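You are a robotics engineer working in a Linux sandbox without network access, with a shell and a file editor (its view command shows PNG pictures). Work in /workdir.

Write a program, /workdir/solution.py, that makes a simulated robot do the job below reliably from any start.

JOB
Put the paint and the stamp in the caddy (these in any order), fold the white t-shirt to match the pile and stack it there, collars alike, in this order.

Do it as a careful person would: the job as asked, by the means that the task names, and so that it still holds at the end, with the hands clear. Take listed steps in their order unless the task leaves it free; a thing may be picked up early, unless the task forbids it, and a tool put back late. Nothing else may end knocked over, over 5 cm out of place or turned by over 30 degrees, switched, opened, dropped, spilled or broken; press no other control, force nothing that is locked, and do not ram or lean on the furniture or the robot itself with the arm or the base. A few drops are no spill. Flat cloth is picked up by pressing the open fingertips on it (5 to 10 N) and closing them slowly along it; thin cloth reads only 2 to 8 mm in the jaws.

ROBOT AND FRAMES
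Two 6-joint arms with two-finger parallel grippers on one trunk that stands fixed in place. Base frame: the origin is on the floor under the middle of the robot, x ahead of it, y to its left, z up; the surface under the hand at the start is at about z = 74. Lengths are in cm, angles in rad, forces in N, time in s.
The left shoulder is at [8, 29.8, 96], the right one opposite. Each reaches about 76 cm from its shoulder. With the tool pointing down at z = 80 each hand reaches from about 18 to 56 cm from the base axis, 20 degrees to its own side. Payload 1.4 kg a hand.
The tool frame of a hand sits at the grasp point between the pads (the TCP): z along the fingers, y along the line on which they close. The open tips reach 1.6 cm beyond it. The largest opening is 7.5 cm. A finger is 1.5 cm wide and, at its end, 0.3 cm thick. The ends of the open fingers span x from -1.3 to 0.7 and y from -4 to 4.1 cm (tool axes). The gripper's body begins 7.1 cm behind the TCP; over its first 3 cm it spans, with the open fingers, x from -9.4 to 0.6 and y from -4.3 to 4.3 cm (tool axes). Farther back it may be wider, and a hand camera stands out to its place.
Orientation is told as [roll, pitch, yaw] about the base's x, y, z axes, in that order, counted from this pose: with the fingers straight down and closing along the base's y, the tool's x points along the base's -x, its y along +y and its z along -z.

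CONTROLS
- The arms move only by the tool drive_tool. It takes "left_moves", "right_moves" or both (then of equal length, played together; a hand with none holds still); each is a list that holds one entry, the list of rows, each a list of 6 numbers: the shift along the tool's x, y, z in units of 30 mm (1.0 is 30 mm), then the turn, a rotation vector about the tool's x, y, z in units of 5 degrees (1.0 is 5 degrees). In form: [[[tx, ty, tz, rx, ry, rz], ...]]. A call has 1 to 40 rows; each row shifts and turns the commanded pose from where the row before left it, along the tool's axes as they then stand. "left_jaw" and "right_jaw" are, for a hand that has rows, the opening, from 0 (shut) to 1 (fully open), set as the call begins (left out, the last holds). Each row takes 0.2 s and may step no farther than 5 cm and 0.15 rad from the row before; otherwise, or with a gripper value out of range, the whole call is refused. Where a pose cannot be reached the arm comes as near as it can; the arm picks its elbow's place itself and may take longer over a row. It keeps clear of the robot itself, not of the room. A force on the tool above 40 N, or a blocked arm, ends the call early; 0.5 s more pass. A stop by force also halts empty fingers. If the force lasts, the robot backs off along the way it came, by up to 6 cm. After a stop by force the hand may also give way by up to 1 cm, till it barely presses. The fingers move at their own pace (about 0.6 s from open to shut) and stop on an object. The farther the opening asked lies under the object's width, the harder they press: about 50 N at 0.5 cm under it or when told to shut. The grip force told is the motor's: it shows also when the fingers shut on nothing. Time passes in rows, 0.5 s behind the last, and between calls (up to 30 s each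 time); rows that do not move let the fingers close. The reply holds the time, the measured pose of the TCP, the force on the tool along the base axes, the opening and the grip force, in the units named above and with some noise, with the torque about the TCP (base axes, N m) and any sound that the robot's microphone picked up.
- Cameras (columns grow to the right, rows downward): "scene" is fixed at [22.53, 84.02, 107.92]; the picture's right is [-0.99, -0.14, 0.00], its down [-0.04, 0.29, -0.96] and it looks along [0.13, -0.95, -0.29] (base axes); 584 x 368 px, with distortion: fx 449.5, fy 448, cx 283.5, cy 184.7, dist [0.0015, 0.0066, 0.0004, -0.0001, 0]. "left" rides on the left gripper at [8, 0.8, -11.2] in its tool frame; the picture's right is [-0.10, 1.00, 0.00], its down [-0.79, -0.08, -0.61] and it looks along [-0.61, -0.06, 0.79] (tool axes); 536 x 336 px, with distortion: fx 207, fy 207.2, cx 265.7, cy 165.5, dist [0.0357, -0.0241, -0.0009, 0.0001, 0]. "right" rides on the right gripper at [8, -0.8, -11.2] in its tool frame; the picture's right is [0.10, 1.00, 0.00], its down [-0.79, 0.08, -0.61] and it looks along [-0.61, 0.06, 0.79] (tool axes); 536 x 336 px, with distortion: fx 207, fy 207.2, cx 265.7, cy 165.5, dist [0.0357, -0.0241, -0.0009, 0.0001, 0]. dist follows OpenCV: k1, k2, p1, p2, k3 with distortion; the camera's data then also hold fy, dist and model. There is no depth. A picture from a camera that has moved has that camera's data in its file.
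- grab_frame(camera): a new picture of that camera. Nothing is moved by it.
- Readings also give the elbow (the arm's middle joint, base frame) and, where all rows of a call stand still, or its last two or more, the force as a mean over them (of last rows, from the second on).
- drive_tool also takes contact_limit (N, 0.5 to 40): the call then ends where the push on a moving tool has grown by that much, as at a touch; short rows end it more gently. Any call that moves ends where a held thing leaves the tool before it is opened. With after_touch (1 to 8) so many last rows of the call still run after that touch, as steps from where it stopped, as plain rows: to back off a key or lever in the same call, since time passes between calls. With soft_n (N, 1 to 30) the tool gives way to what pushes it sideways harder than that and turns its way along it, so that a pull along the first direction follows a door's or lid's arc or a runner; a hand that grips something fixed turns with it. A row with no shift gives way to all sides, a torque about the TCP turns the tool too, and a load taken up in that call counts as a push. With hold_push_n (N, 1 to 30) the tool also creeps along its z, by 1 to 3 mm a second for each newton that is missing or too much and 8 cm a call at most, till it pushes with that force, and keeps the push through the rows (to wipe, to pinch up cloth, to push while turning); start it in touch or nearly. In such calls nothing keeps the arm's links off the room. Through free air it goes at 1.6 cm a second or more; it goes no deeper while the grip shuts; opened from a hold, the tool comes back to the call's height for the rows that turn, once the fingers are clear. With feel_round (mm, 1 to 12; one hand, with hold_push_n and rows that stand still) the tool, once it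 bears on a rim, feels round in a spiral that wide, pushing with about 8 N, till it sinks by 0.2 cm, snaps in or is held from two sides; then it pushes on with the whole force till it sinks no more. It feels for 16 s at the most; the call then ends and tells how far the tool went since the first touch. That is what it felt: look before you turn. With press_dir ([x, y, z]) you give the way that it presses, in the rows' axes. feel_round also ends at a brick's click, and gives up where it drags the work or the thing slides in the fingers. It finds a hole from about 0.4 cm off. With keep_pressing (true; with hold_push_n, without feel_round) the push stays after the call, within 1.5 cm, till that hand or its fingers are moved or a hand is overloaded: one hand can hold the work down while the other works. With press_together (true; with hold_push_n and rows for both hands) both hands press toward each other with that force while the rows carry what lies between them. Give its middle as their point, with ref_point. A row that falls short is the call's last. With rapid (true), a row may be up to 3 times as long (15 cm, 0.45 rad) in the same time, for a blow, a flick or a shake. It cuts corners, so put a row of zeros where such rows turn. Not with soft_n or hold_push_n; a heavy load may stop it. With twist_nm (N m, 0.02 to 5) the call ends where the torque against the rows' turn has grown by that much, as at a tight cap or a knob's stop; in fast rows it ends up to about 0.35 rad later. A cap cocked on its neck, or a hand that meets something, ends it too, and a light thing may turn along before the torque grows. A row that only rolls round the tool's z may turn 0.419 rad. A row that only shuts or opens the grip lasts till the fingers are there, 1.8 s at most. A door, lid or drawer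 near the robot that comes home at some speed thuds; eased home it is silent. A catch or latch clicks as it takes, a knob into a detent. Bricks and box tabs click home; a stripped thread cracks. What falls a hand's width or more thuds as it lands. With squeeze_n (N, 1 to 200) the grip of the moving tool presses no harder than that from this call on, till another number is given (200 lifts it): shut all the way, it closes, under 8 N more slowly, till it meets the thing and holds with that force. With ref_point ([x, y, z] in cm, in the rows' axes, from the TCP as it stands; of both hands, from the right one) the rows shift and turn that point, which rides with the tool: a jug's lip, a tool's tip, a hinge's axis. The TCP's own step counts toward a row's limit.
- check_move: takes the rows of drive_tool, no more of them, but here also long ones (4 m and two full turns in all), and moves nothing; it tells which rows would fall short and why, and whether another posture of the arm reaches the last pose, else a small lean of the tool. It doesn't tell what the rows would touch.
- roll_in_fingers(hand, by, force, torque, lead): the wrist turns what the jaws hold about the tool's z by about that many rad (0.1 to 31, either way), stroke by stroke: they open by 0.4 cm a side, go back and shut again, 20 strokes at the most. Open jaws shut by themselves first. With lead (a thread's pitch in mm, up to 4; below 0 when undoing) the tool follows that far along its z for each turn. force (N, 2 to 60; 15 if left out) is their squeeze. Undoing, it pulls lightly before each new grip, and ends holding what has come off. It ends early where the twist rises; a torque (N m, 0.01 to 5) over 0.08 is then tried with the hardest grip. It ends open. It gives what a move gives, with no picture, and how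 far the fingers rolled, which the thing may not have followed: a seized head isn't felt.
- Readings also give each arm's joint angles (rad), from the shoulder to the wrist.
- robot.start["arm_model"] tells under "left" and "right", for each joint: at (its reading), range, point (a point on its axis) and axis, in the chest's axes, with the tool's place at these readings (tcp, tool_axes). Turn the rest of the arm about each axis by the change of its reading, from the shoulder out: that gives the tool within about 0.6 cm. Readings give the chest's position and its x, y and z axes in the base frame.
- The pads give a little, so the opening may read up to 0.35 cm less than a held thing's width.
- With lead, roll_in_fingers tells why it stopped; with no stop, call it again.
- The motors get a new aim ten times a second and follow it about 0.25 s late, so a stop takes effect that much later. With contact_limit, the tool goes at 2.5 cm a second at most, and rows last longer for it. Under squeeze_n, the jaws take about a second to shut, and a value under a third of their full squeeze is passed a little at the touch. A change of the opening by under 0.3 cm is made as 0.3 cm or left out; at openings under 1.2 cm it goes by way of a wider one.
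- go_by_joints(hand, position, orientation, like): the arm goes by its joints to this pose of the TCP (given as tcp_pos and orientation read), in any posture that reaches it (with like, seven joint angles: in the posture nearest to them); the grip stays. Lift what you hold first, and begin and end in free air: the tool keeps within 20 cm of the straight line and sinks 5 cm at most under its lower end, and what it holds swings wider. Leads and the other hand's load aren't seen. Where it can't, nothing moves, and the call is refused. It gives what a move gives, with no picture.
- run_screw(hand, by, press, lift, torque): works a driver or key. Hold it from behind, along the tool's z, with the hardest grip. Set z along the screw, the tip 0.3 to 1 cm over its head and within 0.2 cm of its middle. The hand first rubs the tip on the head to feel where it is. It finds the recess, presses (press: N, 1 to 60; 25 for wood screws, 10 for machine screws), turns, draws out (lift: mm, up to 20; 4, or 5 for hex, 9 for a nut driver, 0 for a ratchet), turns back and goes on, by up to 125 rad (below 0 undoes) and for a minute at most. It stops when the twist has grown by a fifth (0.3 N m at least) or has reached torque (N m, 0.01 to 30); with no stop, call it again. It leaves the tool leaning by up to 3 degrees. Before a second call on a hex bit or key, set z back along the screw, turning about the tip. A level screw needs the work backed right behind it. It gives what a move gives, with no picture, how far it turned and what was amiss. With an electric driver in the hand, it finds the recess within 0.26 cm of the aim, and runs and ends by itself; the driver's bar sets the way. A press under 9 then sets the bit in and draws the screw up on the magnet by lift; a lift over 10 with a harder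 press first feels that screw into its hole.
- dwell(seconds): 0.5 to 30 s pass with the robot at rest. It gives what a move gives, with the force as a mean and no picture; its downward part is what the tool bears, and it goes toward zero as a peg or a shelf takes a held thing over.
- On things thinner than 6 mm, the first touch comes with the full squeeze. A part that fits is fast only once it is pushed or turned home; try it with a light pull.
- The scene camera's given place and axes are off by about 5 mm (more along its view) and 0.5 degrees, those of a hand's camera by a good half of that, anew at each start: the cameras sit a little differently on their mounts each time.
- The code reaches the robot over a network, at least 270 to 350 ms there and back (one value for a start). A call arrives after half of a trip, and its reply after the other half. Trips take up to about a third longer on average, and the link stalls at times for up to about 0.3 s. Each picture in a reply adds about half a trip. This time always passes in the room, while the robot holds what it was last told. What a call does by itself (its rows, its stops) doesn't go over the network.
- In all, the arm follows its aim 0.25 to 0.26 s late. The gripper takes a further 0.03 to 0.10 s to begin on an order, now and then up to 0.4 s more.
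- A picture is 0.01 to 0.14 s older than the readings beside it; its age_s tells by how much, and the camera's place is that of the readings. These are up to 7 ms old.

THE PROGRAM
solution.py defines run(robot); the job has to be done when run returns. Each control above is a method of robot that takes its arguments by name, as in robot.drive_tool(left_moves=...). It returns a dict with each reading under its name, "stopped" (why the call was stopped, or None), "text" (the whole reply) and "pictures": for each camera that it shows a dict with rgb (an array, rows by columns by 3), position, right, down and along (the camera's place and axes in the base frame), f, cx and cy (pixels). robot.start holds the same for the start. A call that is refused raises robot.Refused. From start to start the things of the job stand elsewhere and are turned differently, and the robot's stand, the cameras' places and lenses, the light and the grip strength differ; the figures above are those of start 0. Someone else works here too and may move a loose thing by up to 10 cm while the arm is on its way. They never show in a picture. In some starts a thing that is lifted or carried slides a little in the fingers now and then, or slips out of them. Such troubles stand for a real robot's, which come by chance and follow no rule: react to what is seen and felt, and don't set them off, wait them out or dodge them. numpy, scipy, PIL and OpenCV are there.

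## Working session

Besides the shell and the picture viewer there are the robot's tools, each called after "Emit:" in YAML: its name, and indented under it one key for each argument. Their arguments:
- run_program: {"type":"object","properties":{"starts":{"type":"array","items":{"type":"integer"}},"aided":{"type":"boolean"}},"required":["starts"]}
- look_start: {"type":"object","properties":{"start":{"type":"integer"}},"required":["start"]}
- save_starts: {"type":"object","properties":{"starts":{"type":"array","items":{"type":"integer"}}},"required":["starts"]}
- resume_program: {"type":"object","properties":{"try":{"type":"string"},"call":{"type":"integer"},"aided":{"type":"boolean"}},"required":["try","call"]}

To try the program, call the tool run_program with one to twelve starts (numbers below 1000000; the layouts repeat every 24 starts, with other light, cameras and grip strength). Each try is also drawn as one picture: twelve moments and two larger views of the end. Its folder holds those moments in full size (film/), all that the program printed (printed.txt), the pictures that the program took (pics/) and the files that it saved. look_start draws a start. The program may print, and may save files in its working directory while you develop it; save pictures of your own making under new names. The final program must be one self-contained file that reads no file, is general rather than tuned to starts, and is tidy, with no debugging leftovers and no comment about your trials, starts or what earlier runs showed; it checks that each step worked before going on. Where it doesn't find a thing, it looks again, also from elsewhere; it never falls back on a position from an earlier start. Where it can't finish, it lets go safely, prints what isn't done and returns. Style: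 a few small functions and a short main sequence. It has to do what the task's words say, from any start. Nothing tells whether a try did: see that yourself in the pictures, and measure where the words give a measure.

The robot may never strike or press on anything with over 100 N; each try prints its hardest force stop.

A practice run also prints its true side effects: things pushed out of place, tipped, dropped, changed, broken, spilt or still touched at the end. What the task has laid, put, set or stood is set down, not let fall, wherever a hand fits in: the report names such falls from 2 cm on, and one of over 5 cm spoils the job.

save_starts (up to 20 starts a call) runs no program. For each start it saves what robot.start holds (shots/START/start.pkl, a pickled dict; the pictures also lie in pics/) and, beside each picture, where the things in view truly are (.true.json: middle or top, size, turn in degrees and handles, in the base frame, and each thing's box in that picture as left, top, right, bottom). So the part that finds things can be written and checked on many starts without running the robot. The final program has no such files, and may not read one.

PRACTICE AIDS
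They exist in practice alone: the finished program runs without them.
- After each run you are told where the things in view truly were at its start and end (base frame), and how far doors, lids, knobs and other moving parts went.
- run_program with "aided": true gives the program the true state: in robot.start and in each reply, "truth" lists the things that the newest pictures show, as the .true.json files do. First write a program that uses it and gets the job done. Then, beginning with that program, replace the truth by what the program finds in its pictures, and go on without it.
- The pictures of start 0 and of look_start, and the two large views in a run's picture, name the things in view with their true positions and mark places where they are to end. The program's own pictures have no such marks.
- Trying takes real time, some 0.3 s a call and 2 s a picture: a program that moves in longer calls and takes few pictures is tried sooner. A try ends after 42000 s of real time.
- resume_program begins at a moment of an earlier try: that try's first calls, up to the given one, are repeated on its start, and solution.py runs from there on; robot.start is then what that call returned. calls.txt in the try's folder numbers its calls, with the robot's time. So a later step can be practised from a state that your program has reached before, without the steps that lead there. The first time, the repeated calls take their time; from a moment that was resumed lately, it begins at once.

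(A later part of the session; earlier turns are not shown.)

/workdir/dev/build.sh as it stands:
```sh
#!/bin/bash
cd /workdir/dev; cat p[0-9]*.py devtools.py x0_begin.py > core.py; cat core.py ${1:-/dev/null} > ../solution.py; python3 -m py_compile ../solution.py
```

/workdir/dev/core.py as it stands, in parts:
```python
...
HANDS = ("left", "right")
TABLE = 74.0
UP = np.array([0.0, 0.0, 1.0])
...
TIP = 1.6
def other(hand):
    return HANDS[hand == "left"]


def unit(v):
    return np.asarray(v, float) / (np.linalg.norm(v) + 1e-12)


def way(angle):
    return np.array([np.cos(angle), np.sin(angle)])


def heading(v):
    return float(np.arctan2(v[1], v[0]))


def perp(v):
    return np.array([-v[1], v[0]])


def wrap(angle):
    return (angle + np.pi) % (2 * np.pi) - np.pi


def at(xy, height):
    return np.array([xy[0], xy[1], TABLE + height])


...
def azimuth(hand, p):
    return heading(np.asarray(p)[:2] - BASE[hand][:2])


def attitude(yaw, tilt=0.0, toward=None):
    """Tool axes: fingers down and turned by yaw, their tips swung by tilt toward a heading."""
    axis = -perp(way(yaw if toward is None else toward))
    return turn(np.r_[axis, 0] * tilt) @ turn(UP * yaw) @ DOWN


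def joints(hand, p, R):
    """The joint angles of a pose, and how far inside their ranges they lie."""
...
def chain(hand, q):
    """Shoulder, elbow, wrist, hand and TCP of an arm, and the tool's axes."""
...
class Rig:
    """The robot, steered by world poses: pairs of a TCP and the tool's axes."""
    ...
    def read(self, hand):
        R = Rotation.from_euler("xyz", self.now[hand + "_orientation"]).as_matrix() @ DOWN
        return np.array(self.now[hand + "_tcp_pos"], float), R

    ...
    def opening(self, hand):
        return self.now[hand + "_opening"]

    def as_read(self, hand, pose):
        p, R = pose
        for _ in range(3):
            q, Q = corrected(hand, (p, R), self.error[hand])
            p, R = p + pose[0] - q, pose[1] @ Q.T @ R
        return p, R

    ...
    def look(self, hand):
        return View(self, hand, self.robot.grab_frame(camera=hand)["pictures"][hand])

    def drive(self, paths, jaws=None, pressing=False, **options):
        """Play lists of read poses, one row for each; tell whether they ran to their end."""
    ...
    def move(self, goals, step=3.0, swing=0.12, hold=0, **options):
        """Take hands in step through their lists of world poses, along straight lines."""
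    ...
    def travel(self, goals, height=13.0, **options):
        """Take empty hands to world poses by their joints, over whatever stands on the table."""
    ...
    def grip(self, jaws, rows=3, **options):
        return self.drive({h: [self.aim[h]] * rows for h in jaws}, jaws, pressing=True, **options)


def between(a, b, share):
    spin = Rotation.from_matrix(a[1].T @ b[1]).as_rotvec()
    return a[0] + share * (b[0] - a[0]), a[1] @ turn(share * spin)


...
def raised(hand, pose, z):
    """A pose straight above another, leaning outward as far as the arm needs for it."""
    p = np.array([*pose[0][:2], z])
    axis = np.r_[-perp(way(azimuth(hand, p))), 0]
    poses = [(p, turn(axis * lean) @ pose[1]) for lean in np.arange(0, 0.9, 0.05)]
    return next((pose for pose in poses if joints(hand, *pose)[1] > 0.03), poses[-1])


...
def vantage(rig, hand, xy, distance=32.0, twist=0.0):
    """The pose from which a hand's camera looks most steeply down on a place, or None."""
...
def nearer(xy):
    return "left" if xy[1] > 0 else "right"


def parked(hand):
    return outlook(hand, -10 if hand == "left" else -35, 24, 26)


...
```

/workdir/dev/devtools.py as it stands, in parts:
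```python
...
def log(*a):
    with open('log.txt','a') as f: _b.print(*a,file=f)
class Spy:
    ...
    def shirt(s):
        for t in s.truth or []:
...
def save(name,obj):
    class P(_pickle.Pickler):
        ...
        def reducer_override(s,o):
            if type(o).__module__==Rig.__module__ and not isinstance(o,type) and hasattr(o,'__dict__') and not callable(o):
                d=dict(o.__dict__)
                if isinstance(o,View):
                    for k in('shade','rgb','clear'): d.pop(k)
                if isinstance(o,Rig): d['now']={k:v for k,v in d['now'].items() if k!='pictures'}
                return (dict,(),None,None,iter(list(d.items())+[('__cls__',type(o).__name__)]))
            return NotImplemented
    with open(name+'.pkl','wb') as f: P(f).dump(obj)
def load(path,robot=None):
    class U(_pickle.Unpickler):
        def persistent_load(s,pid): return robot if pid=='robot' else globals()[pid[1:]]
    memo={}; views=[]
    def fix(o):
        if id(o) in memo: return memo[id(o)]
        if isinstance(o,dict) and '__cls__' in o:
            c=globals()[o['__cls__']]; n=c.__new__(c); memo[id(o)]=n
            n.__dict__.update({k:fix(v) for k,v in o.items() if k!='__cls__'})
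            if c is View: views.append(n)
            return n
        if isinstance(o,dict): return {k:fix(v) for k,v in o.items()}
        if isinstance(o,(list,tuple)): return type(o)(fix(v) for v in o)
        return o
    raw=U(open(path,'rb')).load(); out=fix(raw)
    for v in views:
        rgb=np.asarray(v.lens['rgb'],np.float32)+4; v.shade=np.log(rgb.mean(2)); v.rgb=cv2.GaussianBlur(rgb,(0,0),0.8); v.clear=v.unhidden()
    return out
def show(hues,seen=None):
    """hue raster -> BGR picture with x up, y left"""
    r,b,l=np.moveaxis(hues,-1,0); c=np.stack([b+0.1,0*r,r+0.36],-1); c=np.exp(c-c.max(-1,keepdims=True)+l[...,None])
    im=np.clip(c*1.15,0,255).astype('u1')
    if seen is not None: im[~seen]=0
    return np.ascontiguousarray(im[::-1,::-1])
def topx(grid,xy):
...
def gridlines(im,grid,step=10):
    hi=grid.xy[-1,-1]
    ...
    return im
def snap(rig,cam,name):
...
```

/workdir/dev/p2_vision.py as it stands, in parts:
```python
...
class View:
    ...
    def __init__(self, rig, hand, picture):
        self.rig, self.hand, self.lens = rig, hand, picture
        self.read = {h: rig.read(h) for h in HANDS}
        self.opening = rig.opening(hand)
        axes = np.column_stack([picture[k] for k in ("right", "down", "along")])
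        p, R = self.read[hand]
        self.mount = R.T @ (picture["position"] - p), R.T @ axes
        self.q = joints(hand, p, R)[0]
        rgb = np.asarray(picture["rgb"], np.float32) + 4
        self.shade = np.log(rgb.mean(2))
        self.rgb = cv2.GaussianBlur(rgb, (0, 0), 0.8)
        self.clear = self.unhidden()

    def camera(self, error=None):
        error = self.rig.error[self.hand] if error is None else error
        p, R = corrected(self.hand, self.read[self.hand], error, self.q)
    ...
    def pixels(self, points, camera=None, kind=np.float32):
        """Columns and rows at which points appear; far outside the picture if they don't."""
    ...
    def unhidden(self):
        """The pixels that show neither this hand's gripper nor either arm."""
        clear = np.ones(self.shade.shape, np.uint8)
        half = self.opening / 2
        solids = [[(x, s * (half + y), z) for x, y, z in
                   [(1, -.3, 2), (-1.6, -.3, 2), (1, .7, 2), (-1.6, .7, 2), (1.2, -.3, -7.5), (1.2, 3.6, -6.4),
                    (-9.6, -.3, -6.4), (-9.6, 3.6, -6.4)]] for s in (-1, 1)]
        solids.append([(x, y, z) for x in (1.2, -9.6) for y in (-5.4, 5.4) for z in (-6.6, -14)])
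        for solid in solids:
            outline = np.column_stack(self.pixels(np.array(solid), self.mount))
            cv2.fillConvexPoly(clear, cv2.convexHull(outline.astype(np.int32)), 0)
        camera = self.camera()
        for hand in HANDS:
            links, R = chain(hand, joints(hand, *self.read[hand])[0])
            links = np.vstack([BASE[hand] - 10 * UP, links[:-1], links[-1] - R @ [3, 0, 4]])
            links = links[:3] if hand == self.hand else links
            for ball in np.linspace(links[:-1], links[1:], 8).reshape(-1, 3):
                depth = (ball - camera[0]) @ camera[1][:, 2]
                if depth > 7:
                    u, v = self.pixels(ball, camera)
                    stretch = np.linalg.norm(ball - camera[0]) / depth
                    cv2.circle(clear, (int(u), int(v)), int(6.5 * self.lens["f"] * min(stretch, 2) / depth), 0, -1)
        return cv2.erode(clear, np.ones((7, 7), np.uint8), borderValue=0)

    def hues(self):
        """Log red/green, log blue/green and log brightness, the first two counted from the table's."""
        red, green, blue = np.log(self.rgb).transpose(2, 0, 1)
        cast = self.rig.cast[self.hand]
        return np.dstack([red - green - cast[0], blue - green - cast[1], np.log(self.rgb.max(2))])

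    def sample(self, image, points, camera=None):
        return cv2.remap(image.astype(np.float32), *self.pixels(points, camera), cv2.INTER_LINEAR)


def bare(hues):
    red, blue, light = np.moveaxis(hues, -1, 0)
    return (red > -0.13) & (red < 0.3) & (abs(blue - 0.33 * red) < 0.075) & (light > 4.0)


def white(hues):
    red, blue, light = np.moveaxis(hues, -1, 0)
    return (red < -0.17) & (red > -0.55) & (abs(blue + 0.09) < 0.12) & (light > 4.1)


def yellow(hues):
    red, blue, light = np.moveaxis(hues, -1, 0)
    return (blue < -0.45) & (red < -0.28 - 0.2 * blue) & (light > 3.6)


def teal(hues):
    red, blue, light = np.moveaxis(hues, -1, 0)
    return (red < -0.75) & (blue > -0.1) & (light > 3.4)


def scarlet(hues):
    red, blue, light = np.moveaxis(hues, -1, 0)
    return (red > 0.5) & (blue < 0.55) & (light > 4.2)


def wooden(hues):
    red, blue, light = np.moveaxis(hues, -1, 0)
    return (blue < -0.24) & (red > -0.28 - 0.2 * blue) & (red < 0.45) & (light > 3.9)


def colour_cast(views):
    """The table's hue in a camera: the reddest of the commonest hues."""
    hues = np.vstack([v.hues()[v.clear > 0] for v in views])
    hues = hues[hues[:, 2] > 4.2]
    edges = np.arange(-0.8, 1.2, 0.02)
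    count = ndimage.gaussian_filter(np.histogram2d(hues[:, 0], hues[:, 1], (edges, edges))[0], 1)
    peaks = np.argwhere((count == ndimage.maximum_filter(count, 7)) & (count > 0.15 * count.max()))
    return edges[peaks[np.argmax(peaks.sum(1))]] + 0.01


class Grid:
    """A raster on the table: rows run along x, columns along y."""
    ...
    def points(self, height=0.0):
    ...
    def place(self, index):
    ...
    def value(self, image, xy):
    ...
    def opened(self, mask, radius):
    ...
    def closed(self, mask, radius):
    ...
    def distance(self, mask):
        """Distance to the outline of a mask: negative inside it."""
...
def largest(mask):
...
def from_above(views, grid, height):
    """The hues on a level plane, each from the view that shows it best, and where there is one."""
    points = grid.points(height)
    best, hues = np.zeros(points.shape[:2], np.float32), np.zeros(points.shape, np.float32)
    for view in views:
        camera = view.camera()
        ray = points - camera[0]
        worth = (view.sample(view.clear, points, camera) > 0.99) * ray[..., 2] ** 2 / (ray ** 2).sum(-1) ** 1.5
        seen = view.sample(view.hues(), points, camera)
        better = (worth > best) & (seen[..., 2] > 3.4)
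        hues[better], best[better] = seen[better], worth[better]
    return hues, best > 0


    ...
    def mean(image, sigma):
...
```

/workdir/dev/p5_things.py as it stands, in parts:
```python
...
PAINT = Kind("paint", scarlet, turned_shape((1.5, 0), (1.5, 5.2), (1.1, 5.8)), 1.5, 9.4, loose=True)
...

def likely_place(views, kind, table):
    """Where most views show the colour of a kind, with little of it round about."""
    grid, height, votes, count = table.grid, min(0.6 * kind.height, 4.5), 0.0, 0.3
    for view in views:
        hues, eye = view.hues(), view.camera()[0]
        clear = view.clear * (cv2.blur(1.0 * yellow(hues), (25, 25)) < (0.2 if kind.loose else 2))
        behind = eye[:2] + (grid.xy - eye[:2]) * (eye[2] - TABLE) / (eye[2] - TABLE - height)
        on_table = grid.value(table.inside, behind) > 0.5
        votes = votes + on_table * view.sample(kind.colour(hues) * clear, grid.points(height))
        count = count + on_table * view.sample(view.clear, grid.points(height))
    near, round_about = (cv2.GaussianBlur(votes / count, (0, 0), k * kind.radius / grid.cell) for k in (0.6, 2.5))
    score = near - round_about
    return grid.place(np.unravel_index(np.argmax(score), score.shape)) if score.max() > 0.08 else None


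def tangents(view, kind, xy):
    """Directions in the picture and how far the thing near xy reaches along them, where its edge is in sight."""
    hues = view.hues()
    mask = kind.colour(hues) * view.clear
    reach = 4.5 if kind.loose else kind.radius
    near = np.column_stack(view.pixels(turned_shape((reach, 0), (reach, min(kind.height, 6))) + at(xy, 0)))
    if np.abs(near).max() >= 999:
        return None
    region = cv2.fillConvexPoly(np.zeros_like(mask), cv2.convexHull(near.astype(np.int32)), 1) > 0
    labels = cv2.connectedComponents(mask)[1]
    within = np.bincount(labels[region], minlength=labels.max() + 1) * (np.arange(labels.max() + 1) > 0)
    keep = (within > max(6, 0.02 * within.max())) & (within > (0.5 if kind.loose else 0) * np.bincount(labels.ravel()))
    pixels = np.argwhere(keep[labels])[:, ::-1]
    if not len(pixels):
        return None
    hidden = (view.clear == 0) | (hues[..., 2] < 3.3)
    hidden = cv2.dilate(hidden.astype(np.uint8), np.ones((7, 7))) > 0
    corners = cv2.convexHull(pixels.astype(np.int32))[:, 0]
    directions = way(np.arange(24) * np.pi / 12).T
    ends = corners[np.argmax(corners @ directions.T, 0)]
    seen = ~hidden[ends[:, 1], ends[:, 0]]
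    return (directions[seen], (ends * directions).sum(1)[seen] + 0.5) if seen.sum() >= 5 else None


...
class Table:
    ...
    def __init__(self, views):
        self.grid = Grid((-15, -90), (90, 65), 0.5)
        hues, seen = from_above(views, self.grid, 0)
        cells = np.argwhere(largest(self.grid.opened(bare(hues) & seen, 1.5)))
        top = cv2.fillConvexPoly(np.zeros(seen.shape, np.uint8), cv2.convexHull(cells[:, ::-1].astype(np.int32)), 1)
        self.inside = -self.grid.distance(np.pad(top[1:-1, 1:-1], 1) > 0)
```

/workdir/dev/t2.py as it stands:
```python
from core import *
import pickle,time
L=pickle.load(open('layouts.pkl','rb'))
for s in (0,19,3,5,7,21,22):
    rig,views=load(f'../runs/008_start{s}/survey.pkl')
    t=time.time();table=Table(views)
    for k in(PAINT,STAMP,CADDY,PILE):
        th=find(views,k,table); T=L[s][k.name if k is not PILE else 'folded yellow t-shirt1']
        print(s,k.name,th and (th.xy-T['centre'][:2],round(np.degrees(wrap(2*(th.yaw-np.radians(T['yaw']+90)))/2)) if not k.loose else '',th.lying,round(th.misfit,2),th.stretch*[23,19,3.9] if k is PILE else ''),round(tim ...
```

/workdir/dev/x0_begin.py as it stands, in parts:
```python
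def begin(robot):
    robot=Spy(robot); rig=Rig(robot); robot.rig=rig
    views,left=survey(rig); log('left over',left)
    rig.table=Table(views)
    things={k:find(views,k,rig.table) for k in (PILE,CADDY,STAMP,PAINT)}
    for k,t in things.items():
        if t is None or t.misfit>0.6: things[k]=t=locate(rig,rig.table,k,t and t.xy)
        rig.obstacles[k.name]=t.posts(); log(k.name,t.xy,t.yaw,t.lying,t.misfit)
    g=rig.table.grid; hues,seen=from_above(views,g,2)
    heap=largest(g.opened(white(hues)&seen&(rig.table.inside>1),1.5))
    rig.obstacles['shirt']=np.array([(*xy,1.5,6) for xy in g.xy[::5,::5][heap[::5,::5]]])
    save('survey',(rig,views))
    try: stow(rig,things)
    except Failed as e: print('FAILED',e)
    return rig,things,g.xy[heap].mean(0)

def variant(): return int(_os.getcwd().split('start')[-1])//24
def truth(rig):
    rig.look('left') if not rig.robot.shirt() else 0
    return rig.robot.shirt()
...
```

```bash
cd /workdir/dev; python3 - <<'E'
s=open('p2_vision.py').read()
s=s.replace('''        self.clear = self.unhidden()

''','''        self.clear = self.unhidden()
        self.known_hues = None

''',1)
a=s.index("    def hues(self):"); b=s.index("    def sample(")
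s=s[:a]+'''    def hues(self, cast=None):
        """Log red/green, log blue/green and log brightness, all counted from the table's."""
        if cast is None and self.known_hues is not None:
            return self.known_hues
        red, green, blue = np.log(self.rgb).transpose(2, 0, 1)
        hues = np.dstack([red - green, blue - green, np.log(self.rgb.max(2))])
        hues[..., :2] -= self.rig.cast[self.hand] if cast is None else cast
        table = hues[(np.abs(hues[..., :2]).max(-1) < 0.06) & (hues[..., 2] > 4.3), 2]
        hues[..., 2] -= np.median(table) if len(table) > 2000 else 5.2
        self.known_hues = hues if cast is None else None
        return hues

'''+s[b:]
s=s.replace("(light > 4.0)","(light > -1.2)").replace("(light > 4.1)","(light > -1.1)").replace("(light > 3.6)","(light > -1.6)").replace("(light > 3.4)","(light > -1.8)").replace("(light > 4.2)","(light > -0.7)").replace("(light > 3.9)","(light > -1.1)")
s=s.replace('''    hues = np.vstack([v.hues()[v.clear > 0] for v in views])
    hues = hues[hues[:, 2] > 4.2]''','''    hues = np.vstack([v.hues(cast=0.0)[(v.clear > 0) & (v.rgb.max(2) > 66)] for v in views])''')
s=s.replace("(seen[..., 2] > 3.4)","(seen[..., 2] > -1.8)")
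s=s.replace("    return hues, best > 0\n","    return hues, best\n").replace("and where there is one.","and how well (0: not at all).")
s=s.replace('''        camera = self.camera()
        for hand in HANDS:''','''        camera = self.camera()
        shelf = np.stack(np.meshgrid(np.linspace(-10, 16.3, 14), np.linspace(-44, 44, 45), [79.5, 86]), -1)
        outline = np.column_stack(self.pixels(shelf.reshape(-1, 3), camera))
        outline = outline[(np.abs(outline - [268, 168]) < [480, 400]).all(1)]
        if len(outline) > 2:
            cv2.fillConvexPoly(clear, cv2.convexHull(outline.astype(np.int32)), 0)
        for hand in HANDS:''')
s=s.replace("neither this hand's gripper nor either arm","neither this hand's gripper, nor either arm, nor their shelf")
open('p2_vision.py','w').write(s)
s=open('p5_things.py').read()
s=s.replace("(hues[..., 2] < 3.3)","(hues[..., 2] < -1.9)").replace("bare(hues) & seen,","bare(hues) & (seen > 0),").replace("np.zeros(seen.shape","np.zeros(seen.shape")
s=s.replace('''def likely_place(''','''def coloured(view, kind):
    """The pixels that may show a kind: the print on the pile and the stamp's red rubber don't count."""
    hues = view.hues()
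    mask = kind.colour(hues) * view.clear
    if kind.loose:
        mask = mask * (cv2.blur(1.0 * yellow(hues), (25, 25)) < 0.2)
    if kind is PAINT:
        labels = cv2.connectedComponents(mask)[1]
        rims = cv2.dilate(labels.astype(np.uint16), np.ones((9, 9))) * (labels == 0)
        wood, rim = (np.bincount(rims.ravel(), w.ravel(), labels.max() + 1) for w in (wooden(hues), rims > 0))
        mask = mask * (wood < 0.25 * rim + 1)[labels]
    return mask


def likely_place(''')
s=s.replace('''        hues, eye = view.hues(), view.camera()[0]
        clear = view.clear * (cv2.blur(1.0 * yellow(hues), (25, 25)) < (0.2 if kind.loose else 2))
''','''        eye = view.camera()[0]
''').replace("view.sample(kind.colour(hues) * clear, grid.points(height))","view.sample(coloured(view, kind), grid.points(height))")
s=s.replace('''    hues = view.hues()
    mask = kind.colour(hues) * view.clear
    reach''','''    hues, mask = view.hues(), coloured(view, kind)
    reach''')
open('p5_things.py','w').write(s)
s=open('devtools.py').read()
s=s.replace("for k in('shade','rgb','clear'): d.pop(k)","for k in('shade','rgb','clear','known_hues'): d.pop(k)")
s=s.replace("v.clear=v.unhidden()","v.clear=v.unhidden(); v.known_hues=None")
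s=s.replace("c=np.exp(c-c.max(-1,keepdims=True)+l[...,None])","c=np.exp(c-c.max(-1,keepdims=True)+l[...,None]+5.2)").replace("im[~seen]=0","im[seen<=0]=0")
s=s.replace("if isinstance(o,Rig): d['now']={k:v for k,v in d['now'].items() if k!='pictures'}","if isinstance(o,Rig): d['now']={k:v for k,v in d['now'].items() if k!='pictures'}\n                if isinstance(o,Grid): d['shape']=d.pop('xy').shape[:2]\n                if isinstance(o,Table): d['inside']=d['inside'].astype('f2')")
s=s.replace("            if c is View: views.append(n)","            if c is View: views.append(n)\n            if c is Grid and 'shape' in o: n.xy=n.low+n.cell*np.stack(np.meshgrid(*map(np.arange,n.shape),indexing='ij'),-1)\n            if c is Table: n.inside=n.inside.astype(float)")
s+='''
_look=Rig.look
def _look2(rig,hand):
    v=_look(rig,hand); _os.makedirs('v',exist_ok=True); save(f'v/{rig.robot.n:03d}',v); return v
Rig.look=_look2
'''
open('devtools.py','w').write(s)
s=open('x0_begin.py').read()
s=s.replace("white(hues)&seen&","white(hues)&(seen>0)&")
s=s[:s.index('def truth(rig)')]+'''
def truth(rig,name):
    snap(rig,'scene',name); t=rig.robot.shirt(); log('TRUTH',name,t['own_corners'],t['neck'],t['lies_open'],t['top_z']); return t
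def xsee(rig,near,name):
    sh=see_shirt(rig,near); g=sh.grid
    im=gridlines(show(sh.hues,sh.seen),g); t=rig.robot.shirt()
    if t:
        for k,p in enumerate(t['own_corners']+[t['neck']]): cv2.putText(im,'hHsSn'[k],topx(g,p),0,.45,(255,0,0))
        log('TRUTH',name,t['own_corners'],t['neck'],t['lies_open'],t['top_z'],'area',sh.area)
    cv2.imwrite(name+'.png',im); save(name,(rig,sh.views,t)); return sh,t
'''
open('x0_begin.py','w').write(s)
E
cat > p7_cloth.py <<'E'


# ---------------------------------------------------------------- handling cloth

def tips_at(xy, height, R):
    """The pose that has the lowest point of the shut fingertips at a height over a place."""
    return at(xy, height + 0.8 * abs(R[2, 0])) - R @ [-0.3, 0, TIP], R


def tips(rig, hand):
    p, R = rig.pose(hand)
    return p + R @ [-0.3, 0, TIP] - (TABLE + 0.8 * abs(R[2, 0])) * UP


def pressed(hand, pose, force):
    """The aim at which the soft joints push straight down with a force at a read pose."""
    q = joints(hand, *pose)[0]
    links, R = chain(hand, q)
    levers = (pose[0] - links[:3])[:, :2] @ way(q[0])
    bent, bent_axes = chain(hand, q + np.r_[0, force * levers / STIFFNESS, 0, 0])
    return pose[0] + bent[-1] - links[-1], bent_axes @ R.T @ pose[1]


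STIFFNESS = np.array([9000.0, 9000.0, 3000.0])


def pinch_attitude(rig, hand, xy, yaws=None, height=0.0):
    """Room and tool axes for a pinch with both fingertips level; yaws are those that will do."""
    bearing = azimuth(hand, xy)
    best = -np.inf, None
    for yaw in bearing + np.arange(-1.2, 1.3, 0.3) if yaws is None else yaws:
        for tilt in np.arange(-0.24, 0.8, 0.12):
            R = attitude(yaw, tilt)
            room = min(rig.room(hand, tips_at(xy, height + h, R)) for h in (0, 5))
            worth = min(room, 0.12) - 0.02 * abs(wrap(yaw - bearing)) - 0.05 * abs(tilt - 0.36)
            if worth > best[0]:
                best = worth, room, R
    return best[1:]


def pinch(rig, spots, width=3.5, force=6.0, height=0.0):
    """Press open fingertips on cloth and shut them; spots hold a place and tool axes for each hand."""
    rig.travel({h: tips_at(xy, height + 6, R) for h, (xy, R) in spots.items()}, jaws={h: width for h in spots})
    rig.move({h: [tips_at(xy, height + 1.5, R)] for h, (xy, R) in spots.items()}, step=2.5)
    touch = {h: rig.as_read(h, tips_at(xy, height, R)) for h, (xy, R) in spots.items()}
    rig.drive({h: [between(rig.aim[h], p, 0.5), p] + [pressed(h, p, force * k / 3) for k in (1, 2, 3)]
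               for h, p in touch.items()}, pressing=True)
    for h, (xy, R) in spots.items():
        log('  pressed', h, tips(rig, h) - [*xy, 0], 'dq', joints(h, *rig.aim[h])[0] - joints(h, *rig.read(h))[0], 'lev', (rig.read(h)[0] - chain(h, joints(h, *rig.read(h))[0])[0][:3])[:, :2] @ way(joints(h, *rig.read(h))[0][0]), rig.now[h + '_force'])
    rig.grip({h: 0 for h in spots}, rows=3)


def holding(rig, hand):
    return rig.opening(hand) > 0.1


def carrying_pose(rig, hand, point, yaw, least):
    """The pose with the fingertips at a point (x, y, height), leaning outward no more than it must."""
    bearing = azimuth(hand, point)
    yaw = bearing + np.clip(wrap(yaw - bearing), -1.3, 1.3)
    poses = [tips_at(point, point[2], attitude(yaw, tilt, bearing)) for tilt in np.arange(-0.2, 1.9, 0.08)]
    worth = [min(rig.room(hand, pose, 0), 0.1) - 0.02 * abs(0.08 * k - 0.2 - least) for k, pose in enumerate(poses)]
    return poses[int(np.argmax(worth))]


def sweep(rig, paths, yaws=None, least=0.35, step=4.0, **options):
    """Carry what the hands hold along paths of (x, y, height), in step; yaws are those at the end."""
    paths = {h: np.vstack([tips(rig, h), path]) for h, path in paths.items()}
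    lengths = np.max([np.linalg.norm(np.diff(path, axis=0), axis=1) for path in paths.values()], 0)
    marks = np.r_[0, np.cumsum(lengths)]
    stops = np.concatenate([np.linspace(a, b, 2 + int((b - a) / 16))[1:] for a, b in zip(marks, marks[1:])])
    goals = {}
    for hand, path in paths.items():
        R = rig.pose(hand)[1]
        first = heading(R[:, 1]) - np.pi / 2
        swing = wrap(yaws[hand] - first) if yaws else 0.0
        goals[hand] = [carrying_pose(rig, hand, [np.interp(s, marks, c) for c in path.T], first + swing * s / marks[-1], least)
                       for s in stops]
    return rig.move(goals, step=step, swing=0.14, **options)


def let_go(rig, hands, width=3.5):
    rig.grip({h: width for h in hands}, rows=2)
    rig.move({h: [raised(h, rig.pose(h), rig.pose(h)[0][2] + 8)] for h in hands})


# ---------------------------------------------------------------- seeing the shirt

class Sight:
    """The shirt from above."""

    def __init__(self, rig, views, near, height=0.5):
        self.views, self.grid = views, Grid(np.array(near[:2]) - 42, np.array(near[:2]) + 42, 0.25)
        self.hues, self.seen = from_above(views, self.grid, height)
        self.on_table = rig.table.grid.value(rig.table.inside, self.grid.xy) > 0.3
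        cloth = self.grid.opened(white(self.hues) & (self.seen > 0) & self.on_table, 0.5)
        self.mask = ndimage.binary_fill_holes(largest(self.grid.closed(cloth, 0.75)))
        self.area = self.mask.sum() * self.grid.cell ** 2
        self.middle = self.grid.xy[self.mask].mean(0) if self.area else np.array(near[:2])

    def blind_spot(self):
        """The middle of the largest patch on or beside the shirt that no picture shows well."""
        blind = (self.grid.distance(self.mask) < 2) & (self.seen < 0.011) & self.on_table & (self.grid.xy[..., 0] > 18)
        blind = largest(blind)
        return self.grid.xy[blind].mean(0) if blind.sum() * self.grid.cell ** 2 > 3 else None


def see_shirt(rig, near, height=0.5):
    """Take pictures until the whole shirt has been seen."""
    views, spot = [], near
    for twist in (0.0, 0.0, 0.7, -0.7, 0.0, 1.2, -1.2):
        hand = nearer(spot)
        pose = vantage(rig, hand, spot, 36, twist)
        if pose is not None:
            rig.travel({hand: pose, other(hand): parked(other(hand))}, jaws={hand: 7.5})
            views.append(rig.look(hand))
        sight = Sight(rig, views, near, height)
        spot = sight.blind_spot()
        if spot is None:
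            break
    return sight
E
cat > e5.py <<'E'

def inset(sh,corner,d=2.2):
    near=sh.mask&(np.linalg.norm(sh.grid.xy-corner[:2],axis=-1)<5)
    return np.array(corner[:2])+d*unit(sh.grid.xy[near].mean(0)-corner[:2]) if near.any() else np.array(corner[:2])
def spot(rig,h,xy,yaws=None):
    r,R=pinch_attitude(rig,h,xy,yaws); log('  spot',h,xy,'room',round(r,2),R[:,2]); return xy,R
def stretch(rig,x,h,gap,most):
    while True:
        sweep(rig,{'left':[(x,gap/2,h)],'right':[(x,-gap/2,h)]},pressing=True)
        got=np.linalg.norm(tips(rig,'left')-tips(rig,'right')); log('gap',gap,got)
        if gap-got>2.0 or gap>most: return got
        gap+=4
def pair(gap,*pts): return {'left':[(x,gap/2,h) for x,h in pts],'right':[(x,-gap/2,h) for x,h in pts]}
def shake(rig,x,h,gap,amp=5):
    goals={k:[(rig.aim[k][0]+[dx,0,dz],rig.aim[k][1]) for dx,dz in((-amp,0),(amp,0),(-amp,0),(0,0))] for k in HANDS}
    rig.drive(goals,rapid=True,pressing=True)
def run(robot):
    rig,things,c=begin(robot); V=variant()
    rig.obstacles.pop('shirt')
    sh,t=xsee(rig,c,'o0'); c=np.array(t['centre'][:2]); ex=unit(np.array(t['neck'][:2])-c); ey=perp(ex); phi=heading(ex)
    W=lambda a,b: c+a*ex+b*ey
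    S=[W(0.5,10.8),W(-2.5,9.5),W(0.5,10.8)][V%3]
    sl=spot(rig,'left',S,[phi-1.57] if V%3<2 else None)
    if V<3 or V==6:
        if V==6: pinch(rig,{'right':spot(rig,'right',W(9,-4))}); a,b='right','left'
        else: pinch(rig,{'left':sl},3.0); a,b='left','right'
        sg=1 if a=='left' else -1
        rig.travel({b:parked(b)})
        sweep(rig,{a:[(*tips(rig,a)[:2],15),(44,-4*sg,62)]}); t=truth(rig,'s0')
        sweep(rig,{a:[(44,4*sg,50),(44,20*sg,34)]}); t=truth(rig,'s1')
        C=np.array(t['own_corners']); me=tips(rig,a); k=np.argmax(np.linalg.norm(C[:,:2]-me[:2],axis=1)); xy=C[k,:2]+2.2*unit(me[:2]-C[k,:2])
        rig.travel({b:vantage(rig,b,xy,26)}); rig.look(b)
        pinch(rig,{b:spot(rig,b,xy)})
        if V==6:
            rig.grip({a:4}); rig.travel({a:parked(a)}); a,b=b,a; sg=-sg
            sweep(rig,{a:[(*tips(rig,a)[:2],15),(44,-4*sg,62)]}); t=truth(rig,'s0b')
            sweep(rig,{a:[(44,4*sg,50),(44,20*sg,34)]}); t=truth(rig,'s1b')
            C=np.array(t['own_corners']); me=tips(rig,a); k=np.argmax(np.linalg.norm(C[:,:2]-me[:2],axis=1)); xy=C[k,:2]+2.2*unit(me[:2]-C[k,:2])
            rig.travel({b:vantage(rig,b,xy,26)}); rig.look(b)
            pinch(rig,{b:spot(rig,b,xy)})
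        sweep(rig,pair(36,(50,36)),{'left':-0.7,'right':0.7})
        gap=stretch(rig,54,36,44,60); truth(rig,'s2')
        if V!=0: shake(rig,54,36,gap); truth(rig,'s2b')
        sweep(rig,pair(gap,(58,32),(42,12),(32,4),(28,1.5)))
    else:
        pinch(rig,{'left':sl,'right':spot(rig,'right',W(9,-4))},3.0)
        sweep(rig,{h:[tips(rig,h)+[0,0,6]] for h in HANDS})
        sweep(rig,pair(20,(52,46)),{'left':-0.7,'right':0.7})
        gap=stretch(rig,56,46,24,44); truth(rig,'s2')
        if V!=3: shake(rig,54,36,gap); truth(rig,'s2b')
        sweep(rig,pair(gap,(64,44),(45,22),(31,7),(26,1.5)))
    let_go(rig,HANDS); sh,t=xsee(rig,(42,0),'o1')
    C=sorted([inset(sh,np.array(p)) for p in t['own_corners'][:2]],key=lambda p:-p[1])
    pinch(rig,{h:spot(rig,h,p) for h,p in zip(HANDS,C)})
    sweep(rig,{h:[tips(rig,h)+[0,0,8]] for h in HANDS})
    sweep(rig,pair(24,(52,50)),{'left':-0.7,'right':0.7})
    gap=stretch(rig,56,50,27,44); truth(rig,'s3')
    if V%2: shake(rig,54,36,gap); truth(rig,'s3b')
    sweep(rig,pair(gap,(66,48),(46,24),(31,7),(25,1.5)))
    let_go(rig,HANDS); sh,t=xsee(rig,(42,0),'o2')
E
./build.sh e5.py; sed -i 's/rig,views=load(f.\.\.\/runs\/008_start{s}\/survey.pkl.)/rig,views=load(f"..\/runs\/009_start{s}\/survey.pkl")/' t2.py; python3 t2.py | sed 's/np.float64//g;s/array//g' | head -12
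```

```text
0 paint (([-0.11,  0.13]), '', False, (0.2), '') 0.7
0 stamp (([-0.05, -0.08]), '', False, (0.1), '') 0.9
0 caddy (([-0.14,  0.13]), 0, False, (0.2), '') 1.1
0 pile (([-0.38,  0.03]), 0, False, (0.3), ([19.95, 16.86,  3.53])) 1.3
19 paint (([-0.64,  0.21]), '', False, (0.4), '') 0.7
19 stamp (([-0.58,  0.05]), '', False, (0.15), '') 0.9
19 caddy (([-0.44,  0.09]), -1, False, (0.26), '') 1.1
19 pile (([-0.54, -0.03]), 89, False, (0.33), ([17.24, 19.61,  3.07])) 1.4
3 paint (([-0.6 , -0.37]), '', False, (0.38), '') 0.7
3 stamp (([-0.42, -0.16]), '', False, (0.16), '') 1.0
3 caddy (([-0.26, -0.15]), 1, False, (0.27), '') 1.2
3 pile (([-1.16,  1.25]), 2, False, (0.24), ([23.97, 17.04,  3.94])) 1.4
```

Emit:
run_program:
  starts: [16,40,64,88,112,136,160]
  aided: true

```text
start 16: the program crashed; ended at 175 s after 106 calls; force stops 0; side effects: none; picture: runs/012_start16/film.png
truly, at the start (base frame, cm): paint middle [31.9, 19.3, 78.7], turned -107.0 degrees; caddy top [38.0, 33.5, 74.4], turned -90.0 degrees; stamp middle [30.8, 11.3, 77.1], turned -14.0 degrees; white t-shirt middle [39.5, -12.1, 76.2], its own corners (two of the hem, then the upper outer ends) [[34.9, -15.2, 74.3], [39.8, -11.4, 74.2], [43.7, -17.7, 74.1], [33.4, -1.4, 74.1]], the middle of its top edge [43.5, -7.9, 74.2], 22% lying open; caddy middle [38.0, 33.5, 75.7], turned -90.0 degrees
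truly, at the end (base frame, cm): paint middle [41.5, 34.5, 79.1], turned -77.0 degrees; caddy top [38.0, 33.5, 74.4], turned -90.0 degrees; stamp middle [34.9, 33.1, 77.5], turned 48.0 degrees; white t-shirt middle [39.5, -12.1, 76.2], its own corners (two of the hem, then the upper outer ends) [[34.9, -15.2, 74.3], [39.8, -11.4, 74.2], [43.7, -17.7, 74.1], [33.4, -1.4, 74.1]], the middle of its top edge [43.5, -7.9, 74.2], 22% lying open; caddy middle [38.0, 33.5, 75.7], turned -90.0 degrees; folded yellow t-shirt middle [42.8, -45.7, 77.1], turned -77.0 degrees; folded yellow t-shirt middle [43.8, -44.5, 75.0], turned -80.0 degrees
Traceback (most recent call last):
  File "solution.py", line 1091, in run
    else: pinch(rig,{'left':sl},3.0); a,b='left','right'
          ~~~~~^^^^^^^^^^^^^^^^^^^^^
  File "solution.py", line 872, in pinch
    rig.drive({h: [between(rig.aim[h], p, 0.5), p] + [pressed(h, p, force * k / 3) for k in (1, 2, 3)]
    ~~~~~~~~~^^^^^^^^^^^^^^^^^^^^^^^^^^^^^^^^^^^^^^^^^^^^^^^^^^^^^^^^^^^^^^^^^^^^^^^^^^^^^^^^^^^^^^^^^
  File "solution.py", line 423, in drive
    self.now = self.robot.drive_tool(**options)
               ~~~~~~~~~~~~~~~~~~~~~^^^^^^^^^^^
  File "solution.py", line 960, in f
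    r=getattr(s._r,name)(**kw); s.n+=1
Refused: row 1 steps farther than a row can; nothing moved

start 40: the program crashed; ended at 148 s after 87 calls; force stops 0; side effects: none; picture: runs/012_start40/film.png
truly, at the start (base frame, cm): paint middle [31.9, 19.3, 78.7], turned -107.0 degrees; caddy top [38.0, 33.5, 74.4], turned -90.0 degrees; stamp middle [30.8, 11.3, 77.1], turned -14.0 degrees; white t-shirt middle [39.5, -12.1, 76.2], its own corners (two of the hem, then the upper outer ends) [[34.9, -15.1, 74.3], [39.8, -11.4, 74.2], [43.7, -17.7, 74.1], [33.4, -1.4, 74.1]], the middle of its top edge [43.5, -7.9, 74.2], 22% lying open; caddy middle [38.0, 33.5, 75.7], turned -90.0 degrees
truly, at the end (base frame, cm): paint middle [40.8, 32.3, 79.1], turned -79.0 degrees; caddy top [38.0, 33.5, 74.4], turned -90.0 degrees; stamp middle [35.2, 34.5, 77.5], turned 34.0 degrees; white t-shirt middle [39.5, -12.1, 76.2], its own corners (two of the hem, then the upper outer ends) [[34.9, -15.1, 74.3], [39.8, -11.4, 74.2], [43.7, -17.7, 74.1], [33.4, -1.4, 74.1]], the middle of its top edge [43.5, -7.9, 74.2], 22% lying open; caddy middle [38.0, 33.5, 75.7], turned -90.0 degrees; folded yellow t-shirt middle [42.8, -45.7, 77.1], turned -77.0 degrees; folded yellow t-shirt middle [43.9, -44.5, 75.0], turned -80.0 degrees
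Traceback (most recent call last):
  File "solution.py", line 1091, in run
    else: pinch(rig,{'left':sl},3.0); a,b='left','right'
          ~~~~~^^^^^^^^^^^^^^^^^^^^^
  File "solution.py", line 872, in pinch
    rig.drive({h: [between(rig.aim[h], p, 0.5), p] + [pressed(h, p, force * k / 3) for k in (1, 2, 3)]
    ~~~~~~~~~^^^^^^^^^^^^^^^^^^^^^^^^^^^^^^^^^^^^^^^^^^^^^^^^^^^^^^^^^^^^^^^^^^^^^^^^^^^^^^^^^^^^^^^^^
  File "solution.py", line 423, in drive
    self.now = self.robot.drive_tool(**options)
               ~~~~~~~~~~~~~~~~~~~~~^^^^^^^^^^^
  File "solution.py", line 960, in f
    r=getattr(s._r,name)(**kw); s.n+=1
Refused: row 1 steps farther than a row can; nothing moved

start 64: the program crashed; ended at 141 s after 87 calls; force stops 0; side effects: none; picture: runs/012_start64/film.png
truly, at the start (base frame, cm): paint middle [31.9, 19.3, 78.7], turned -107.0 degrees; caddy top [38.0, 33.5, 74.4], turned -90.0 degrees; stamp middle [30.8, 11.3, 77.1], turned -14.0 degrees; white t-shirt middle [39.5, -12.1, 76.2], its own corners (two of the hem, then the upper outer ends) [[34.9, -15.2, 74.3], [39.8, -11.4, 74.2], [43.7, -17.7, 74.1], [33.4, -1.4, 74.1]], the middle of its top edge [43.5, -7.9, 74.2], 22% lying open; caddy middle [38.0, 33.5, 75.7], turned -90.0 degrees
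truly, at the end (base frame, cm): paint middle [41.3, 32.3, 79.1], turned -79.0 degrees; caddy top [38.0, 33.5, 74.4], turned -90.0 degrees; stamp middle [35.2, 33.2, 77.5], turned 30.0 degrees; white t-shirt middle [39.5, -12.1, 76.2], its own corners (two of the hem, then the upper outer ends) [[34.9, -15.2, 74.3], [39.8, -11.4, 74.2], [43.7, -17.7, 74.1], [33.4, -1.4, 74.1]], the middle of its top edge [43.5, -7.9, 74.2], 22% lying open; caddy middle [38.0, 33.5, 75.7], turned -90.0 degrees
Traceback (most recent call last):
  File "solution.py", line 1091, in run
    else: pinch(rig,{'left':sl},3.0); a,b='left','right'
          ~~~~~^^^^^^^^^^^^^^^^^^^^^
  File "solution.py", line 872, in pinch
    rig.drive({h: [between(rig.aim[h], p, 0.5), p] + [pressed(h, p, force * k / 3) for k in (1, 2, 3)]
    ~~~~~~~~~^^^^^^^^^^^^^^^^^^^^^^^^^^^^^^^^^^^^^^^^^^^^^^^^^^^^^^^^^^^^^^^^^^^^^^^^^^^^^^^^^^^^^^^^^
  File "solution.py", line 423, in drive
    self.now = self.robot.drive_tool(**options)
               ~~~~~~~~~~~~~~~~~~~~~^^^^^^^^^^^
  File "solution.py", line 960, in f
    r=getattr(s._r,name)(**kw); s.n+=1
Refused: row 1 steps farther than a row can; nothing moved

start 88: the program crashed; ended at 187 s after 105 calls; force stops 0; side effects: none; picture: runs/012_start88/film.png
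truly, at the start (base frame, cm): paint middle [31.9, 19.3, 78.7], turned -107.0 degrees; caddy top [38.0, 33.5, 74.4], turned -90.0 degrees; stamp middle [30.8, 11.3, 77.1], turned -14.0 degrees; white t-shirt middle [39.5, -12.1, 76.2], its own corners (two of the hem, then the upper outer ends) [[34.9, -15.2, 74.3], [39.8, -11.4, 74.2], [43.7, -17.7, 74.1], [33.4, -1.4, 74.1]], the middle of its top edge [43.5, -7.9, 74.2], 22% lying open; caddy middle [38.0, 33.5, 75.7], turned -90.0 degrees
truly, at the end (base frame, cm): paint middle [41.2, 34.4, 79.1], turned -77.0 degrees; caddy top [38.0, 33.5, 74.4], turned -90.0 degrees; stamp middle [35.0, 33.2, 77.5], turned 29.0 degrees; white t-shirt middle [36.8, 1.1, 75.3], its own corners (two of the hem, then the upper outer ends) [[42.5, 7.3, 75.7], [54.5, 15.9, 74.3], [52.4, -13.1, 75.0], [30.4, 8.5, 76.4]], the middle of its top edge [29.6, -9.2, 75.3], 45% lying open; caddy middle [38.0, 33.5, 75.7], turned -90.0 degrees
Traceback (most recent call last):
  File "solution.py", line 1119, in run
    pinch(rig,{h:spot(rig,h,p) for h,p in zip(HANDS,C)})
    ~~~~~^^^^^^^^^^^^^^^^^^^^^^^^^^^^^^^^^^^^^^^^^^^^^^^
  File "solution.py", line 872, in pinch
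    rig.drive({h: [between(rig.aim[h], p, 0.5), p] + [pressed(h, p, force * k / 3) for k in (1, 2, 3)]
    ~~~~~~~~~^^^^^^^^^^^^^^^^^^^^^^^^^^^^^^^^^^^^^^^^^^^^^^^^^^^^^^^^^^^^^^^^^^^^^^^^^^^^^^^^^^^^^^^^^
  File "solution.py", line 423, in drive
    self.now = self.robot.drive_tool(**options)
               ~~~~~~~~~~~~~~~~~~~~~^^^^^^^^^^^
  File "solution.py", line 960, in f
    r=getattr(s._r,name)(**kw); s.n+=1
Refused: row 1 steps farther than a row can; nothing moved

start 112: the program ran to its end; ended at 229 s after 125 calls; force stops 0; side effects: none; picture: runs/012_start112/film.png
truly, at the start (base frame, cm): paint middle [31.9, 19.3, 78.7], turned -107.0 degrees; caddy top [38.0, 33.5, 74.4], turned -90.0 degrees; stamp middle [30.8, 11.3, 77.1], turned -14.0 degrees; white t-shirt middle [39.5, -12.1, 76.2], its own corners (two of the hem, then the upper outer ends) [[34.9, -15.1, 74.3], [39.8, -11.4, 74.2], [43.7, -17.7, 74.1], [33.4, -1.4, 74.1]], the middle of its top edge [43.5, -7.9, 74.2], 22% lying open; caddy middle [38.0, 33.5, 75.7], turned -90.0 degrees
truly, at the end (base frame, cm): paint middle [40.6, 32.2, 79.1], turned -80.0 degrees; caddy top [38.0, 33.5, 74.4], turned -90.0 degrees; stamp middle [35.2, 33.2, 77.5], turned 30.0 degrees; white t-shirt middle [40.3, -3.4, 75.2], its own corners (two of the hem, then the upper outer ends) [[26.9, 11.0, 74.7], [34.0, -11.6, 75.9], [53.1, -10.4, 77.2], [49.9, 12.6, 74.1]], the middle of its top edge [48.4, -6.5, 74.1], 54% lying open; caddy middle [38.0, 33.5, 75.7], turned -90.0 degrees; folded yellow t-shirt middle [42.8, -45.7, 77.1], turned -77.0 degrees; folded yellow t-shirt middle [43.9, -44.5, 75.0], turned -80.0 degrees

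start 136: the program ran to its end; ended at 219 s after 125 calls; force stops 0; side effects: none; picture: runs/012_start136/film.png
truly, at the start (base frame, cm): paint middle [31.9, 19.3, 78.7], turned -107.0 degrees; caddy top [38.0, 33.5, 74.4], turned -90.0 degrees; stamp middle [30.8, 11.3, 77.1], turned -14.0 degrees; white t-shirt middle [39.5, -12.1, 76.2], its own corners (two of the hem, then the upper outer ends) [[34.9, -15.2, 74.3], [39.8, -11.4, 74.2], [43.7, -17.7, 74.1], [33.4, -1.4, 74.1]], the middle of its top edge [43.5, -7.9, 74.2], 22% lying open; caddy middle [38.0, 33.5, 75.7], turned -90.0 degrees
truly, at the end (base frame, cm): paint middle [41.3, 32.3, 79.1], turned -80.0 degrees; caddy top [38.0, 33.5, 74.4], turned -90.0 degrees; stamp middle [34.7, 33.1, 77.5], turned 30.0 degrees; white t-shirt middle [39.1, -4.3, 74.9], its own corners (two of the hem, then the upper outer ends) [[27.4, 13.4, 74.8], [38.0, -13.8, 76.5], [44.4, -12.4, 74.1], [49.1, 12.9, 74.5]], the middle of its top edge [51.9, -8.9, 74.2], 58% lying open; caddy middle [38.0, 33.5, 75.7], turned -90.0 degrees; folded yellow t-shirt middle [42.8, -45.7, 77.1], turned -77.0 degrees; folded yellow t-shirt middle [43.8, -44.5, 75.0], turned -80.0 degrees

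start 160: the program crashed; ended at 253 s after 138 calls; force stops 1, the hardest at 40 N; side effects: none; picture: runs/012_start160/film.png
truly, at the start (base frame, cm): paint middle [31.9, 19.3, 78.7], turned -107.0 degrees; caddy top [38.0, 33.5, 74.4], turned -90.0 degrees; stamp middle [30.8, 11.3, 77.1], turned -14.0 degrees; white t-shirt middle [39.5, -12.1, 76.2], its own corners (two of the hem, then the upper outer ends) [[34.9, -15.2, 74.3], [39.8, -11.4, 74.2], [43.7, -17.7, 74.1], [33.4, -1.4, 74.1]], the middle of its top edge [43.5, -7.9, 74.2], 22% lying open; caddy middle [38.0, 33.5, 75.7], turned -90.0 degrees
truly, at the end (base frame, cm): paint middle [40.4, 31.9, 79.1], turned -80.0 degrees; stamp middle [34.3, 32.9, 77.5], turned 29.0 degrees; white t-shirt middle [48.5, -32.0, 76.3], its own corners (two of the hem, then the upper outer ends) [[31.3, -27.6, 74.8], [41.6, -25.8, 74.7], [56.6, -22.0, 75.1], [61.3, -27.5, 77.0]], the middle of its top edge [54.8, -33.6, 74.1], 29% lying open; folded yellow t-shirt middle [42.8, -45.7, 77.1], turned -77.0 degrees; folded yellow t-shirt middle [43.8, -44.5, 75.0], turned -80.0 degrees
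Traceback (most recent call last):
  File "solution.py", line 1119, in run
    pinch(rig,{h:spot(rig,h,p) for h,p in zip(HANDS,C)})
    ~~~~~^^^^^^^^^^^^^^^^^^^^^^^^^^^^^^^^^^^^^^^^^^^^^^^
  File "solution.py", line 872, in pinch
    rig.drive({h: [between(rig.aim[h], p, 0.5), p] + [pressed(h, p, force * k / 3) for k in (1, 2, 3)]
    ~~~~~~~~~^^^^^^^^^^^^^^^^^^^^^^^^^^^^^^^^^^^^^^^^^^^^^^^^^^^^^^^^^^^^^^^^^^^^^^^^^^^^^^^^^^^^^^^^^
  File "solution.py", line 423, in drive
    self.now = self.robot.drive_tool(**options)
               ~~~~~~~~~~~~~~~~~~~~~^^^^^^^^^^^
  File "solution.py", line 960, in f
    r=getattr(s._r,name)(**kw); s.n+=1
Refused: row 1 steps farther than a row can; nothing moved
```

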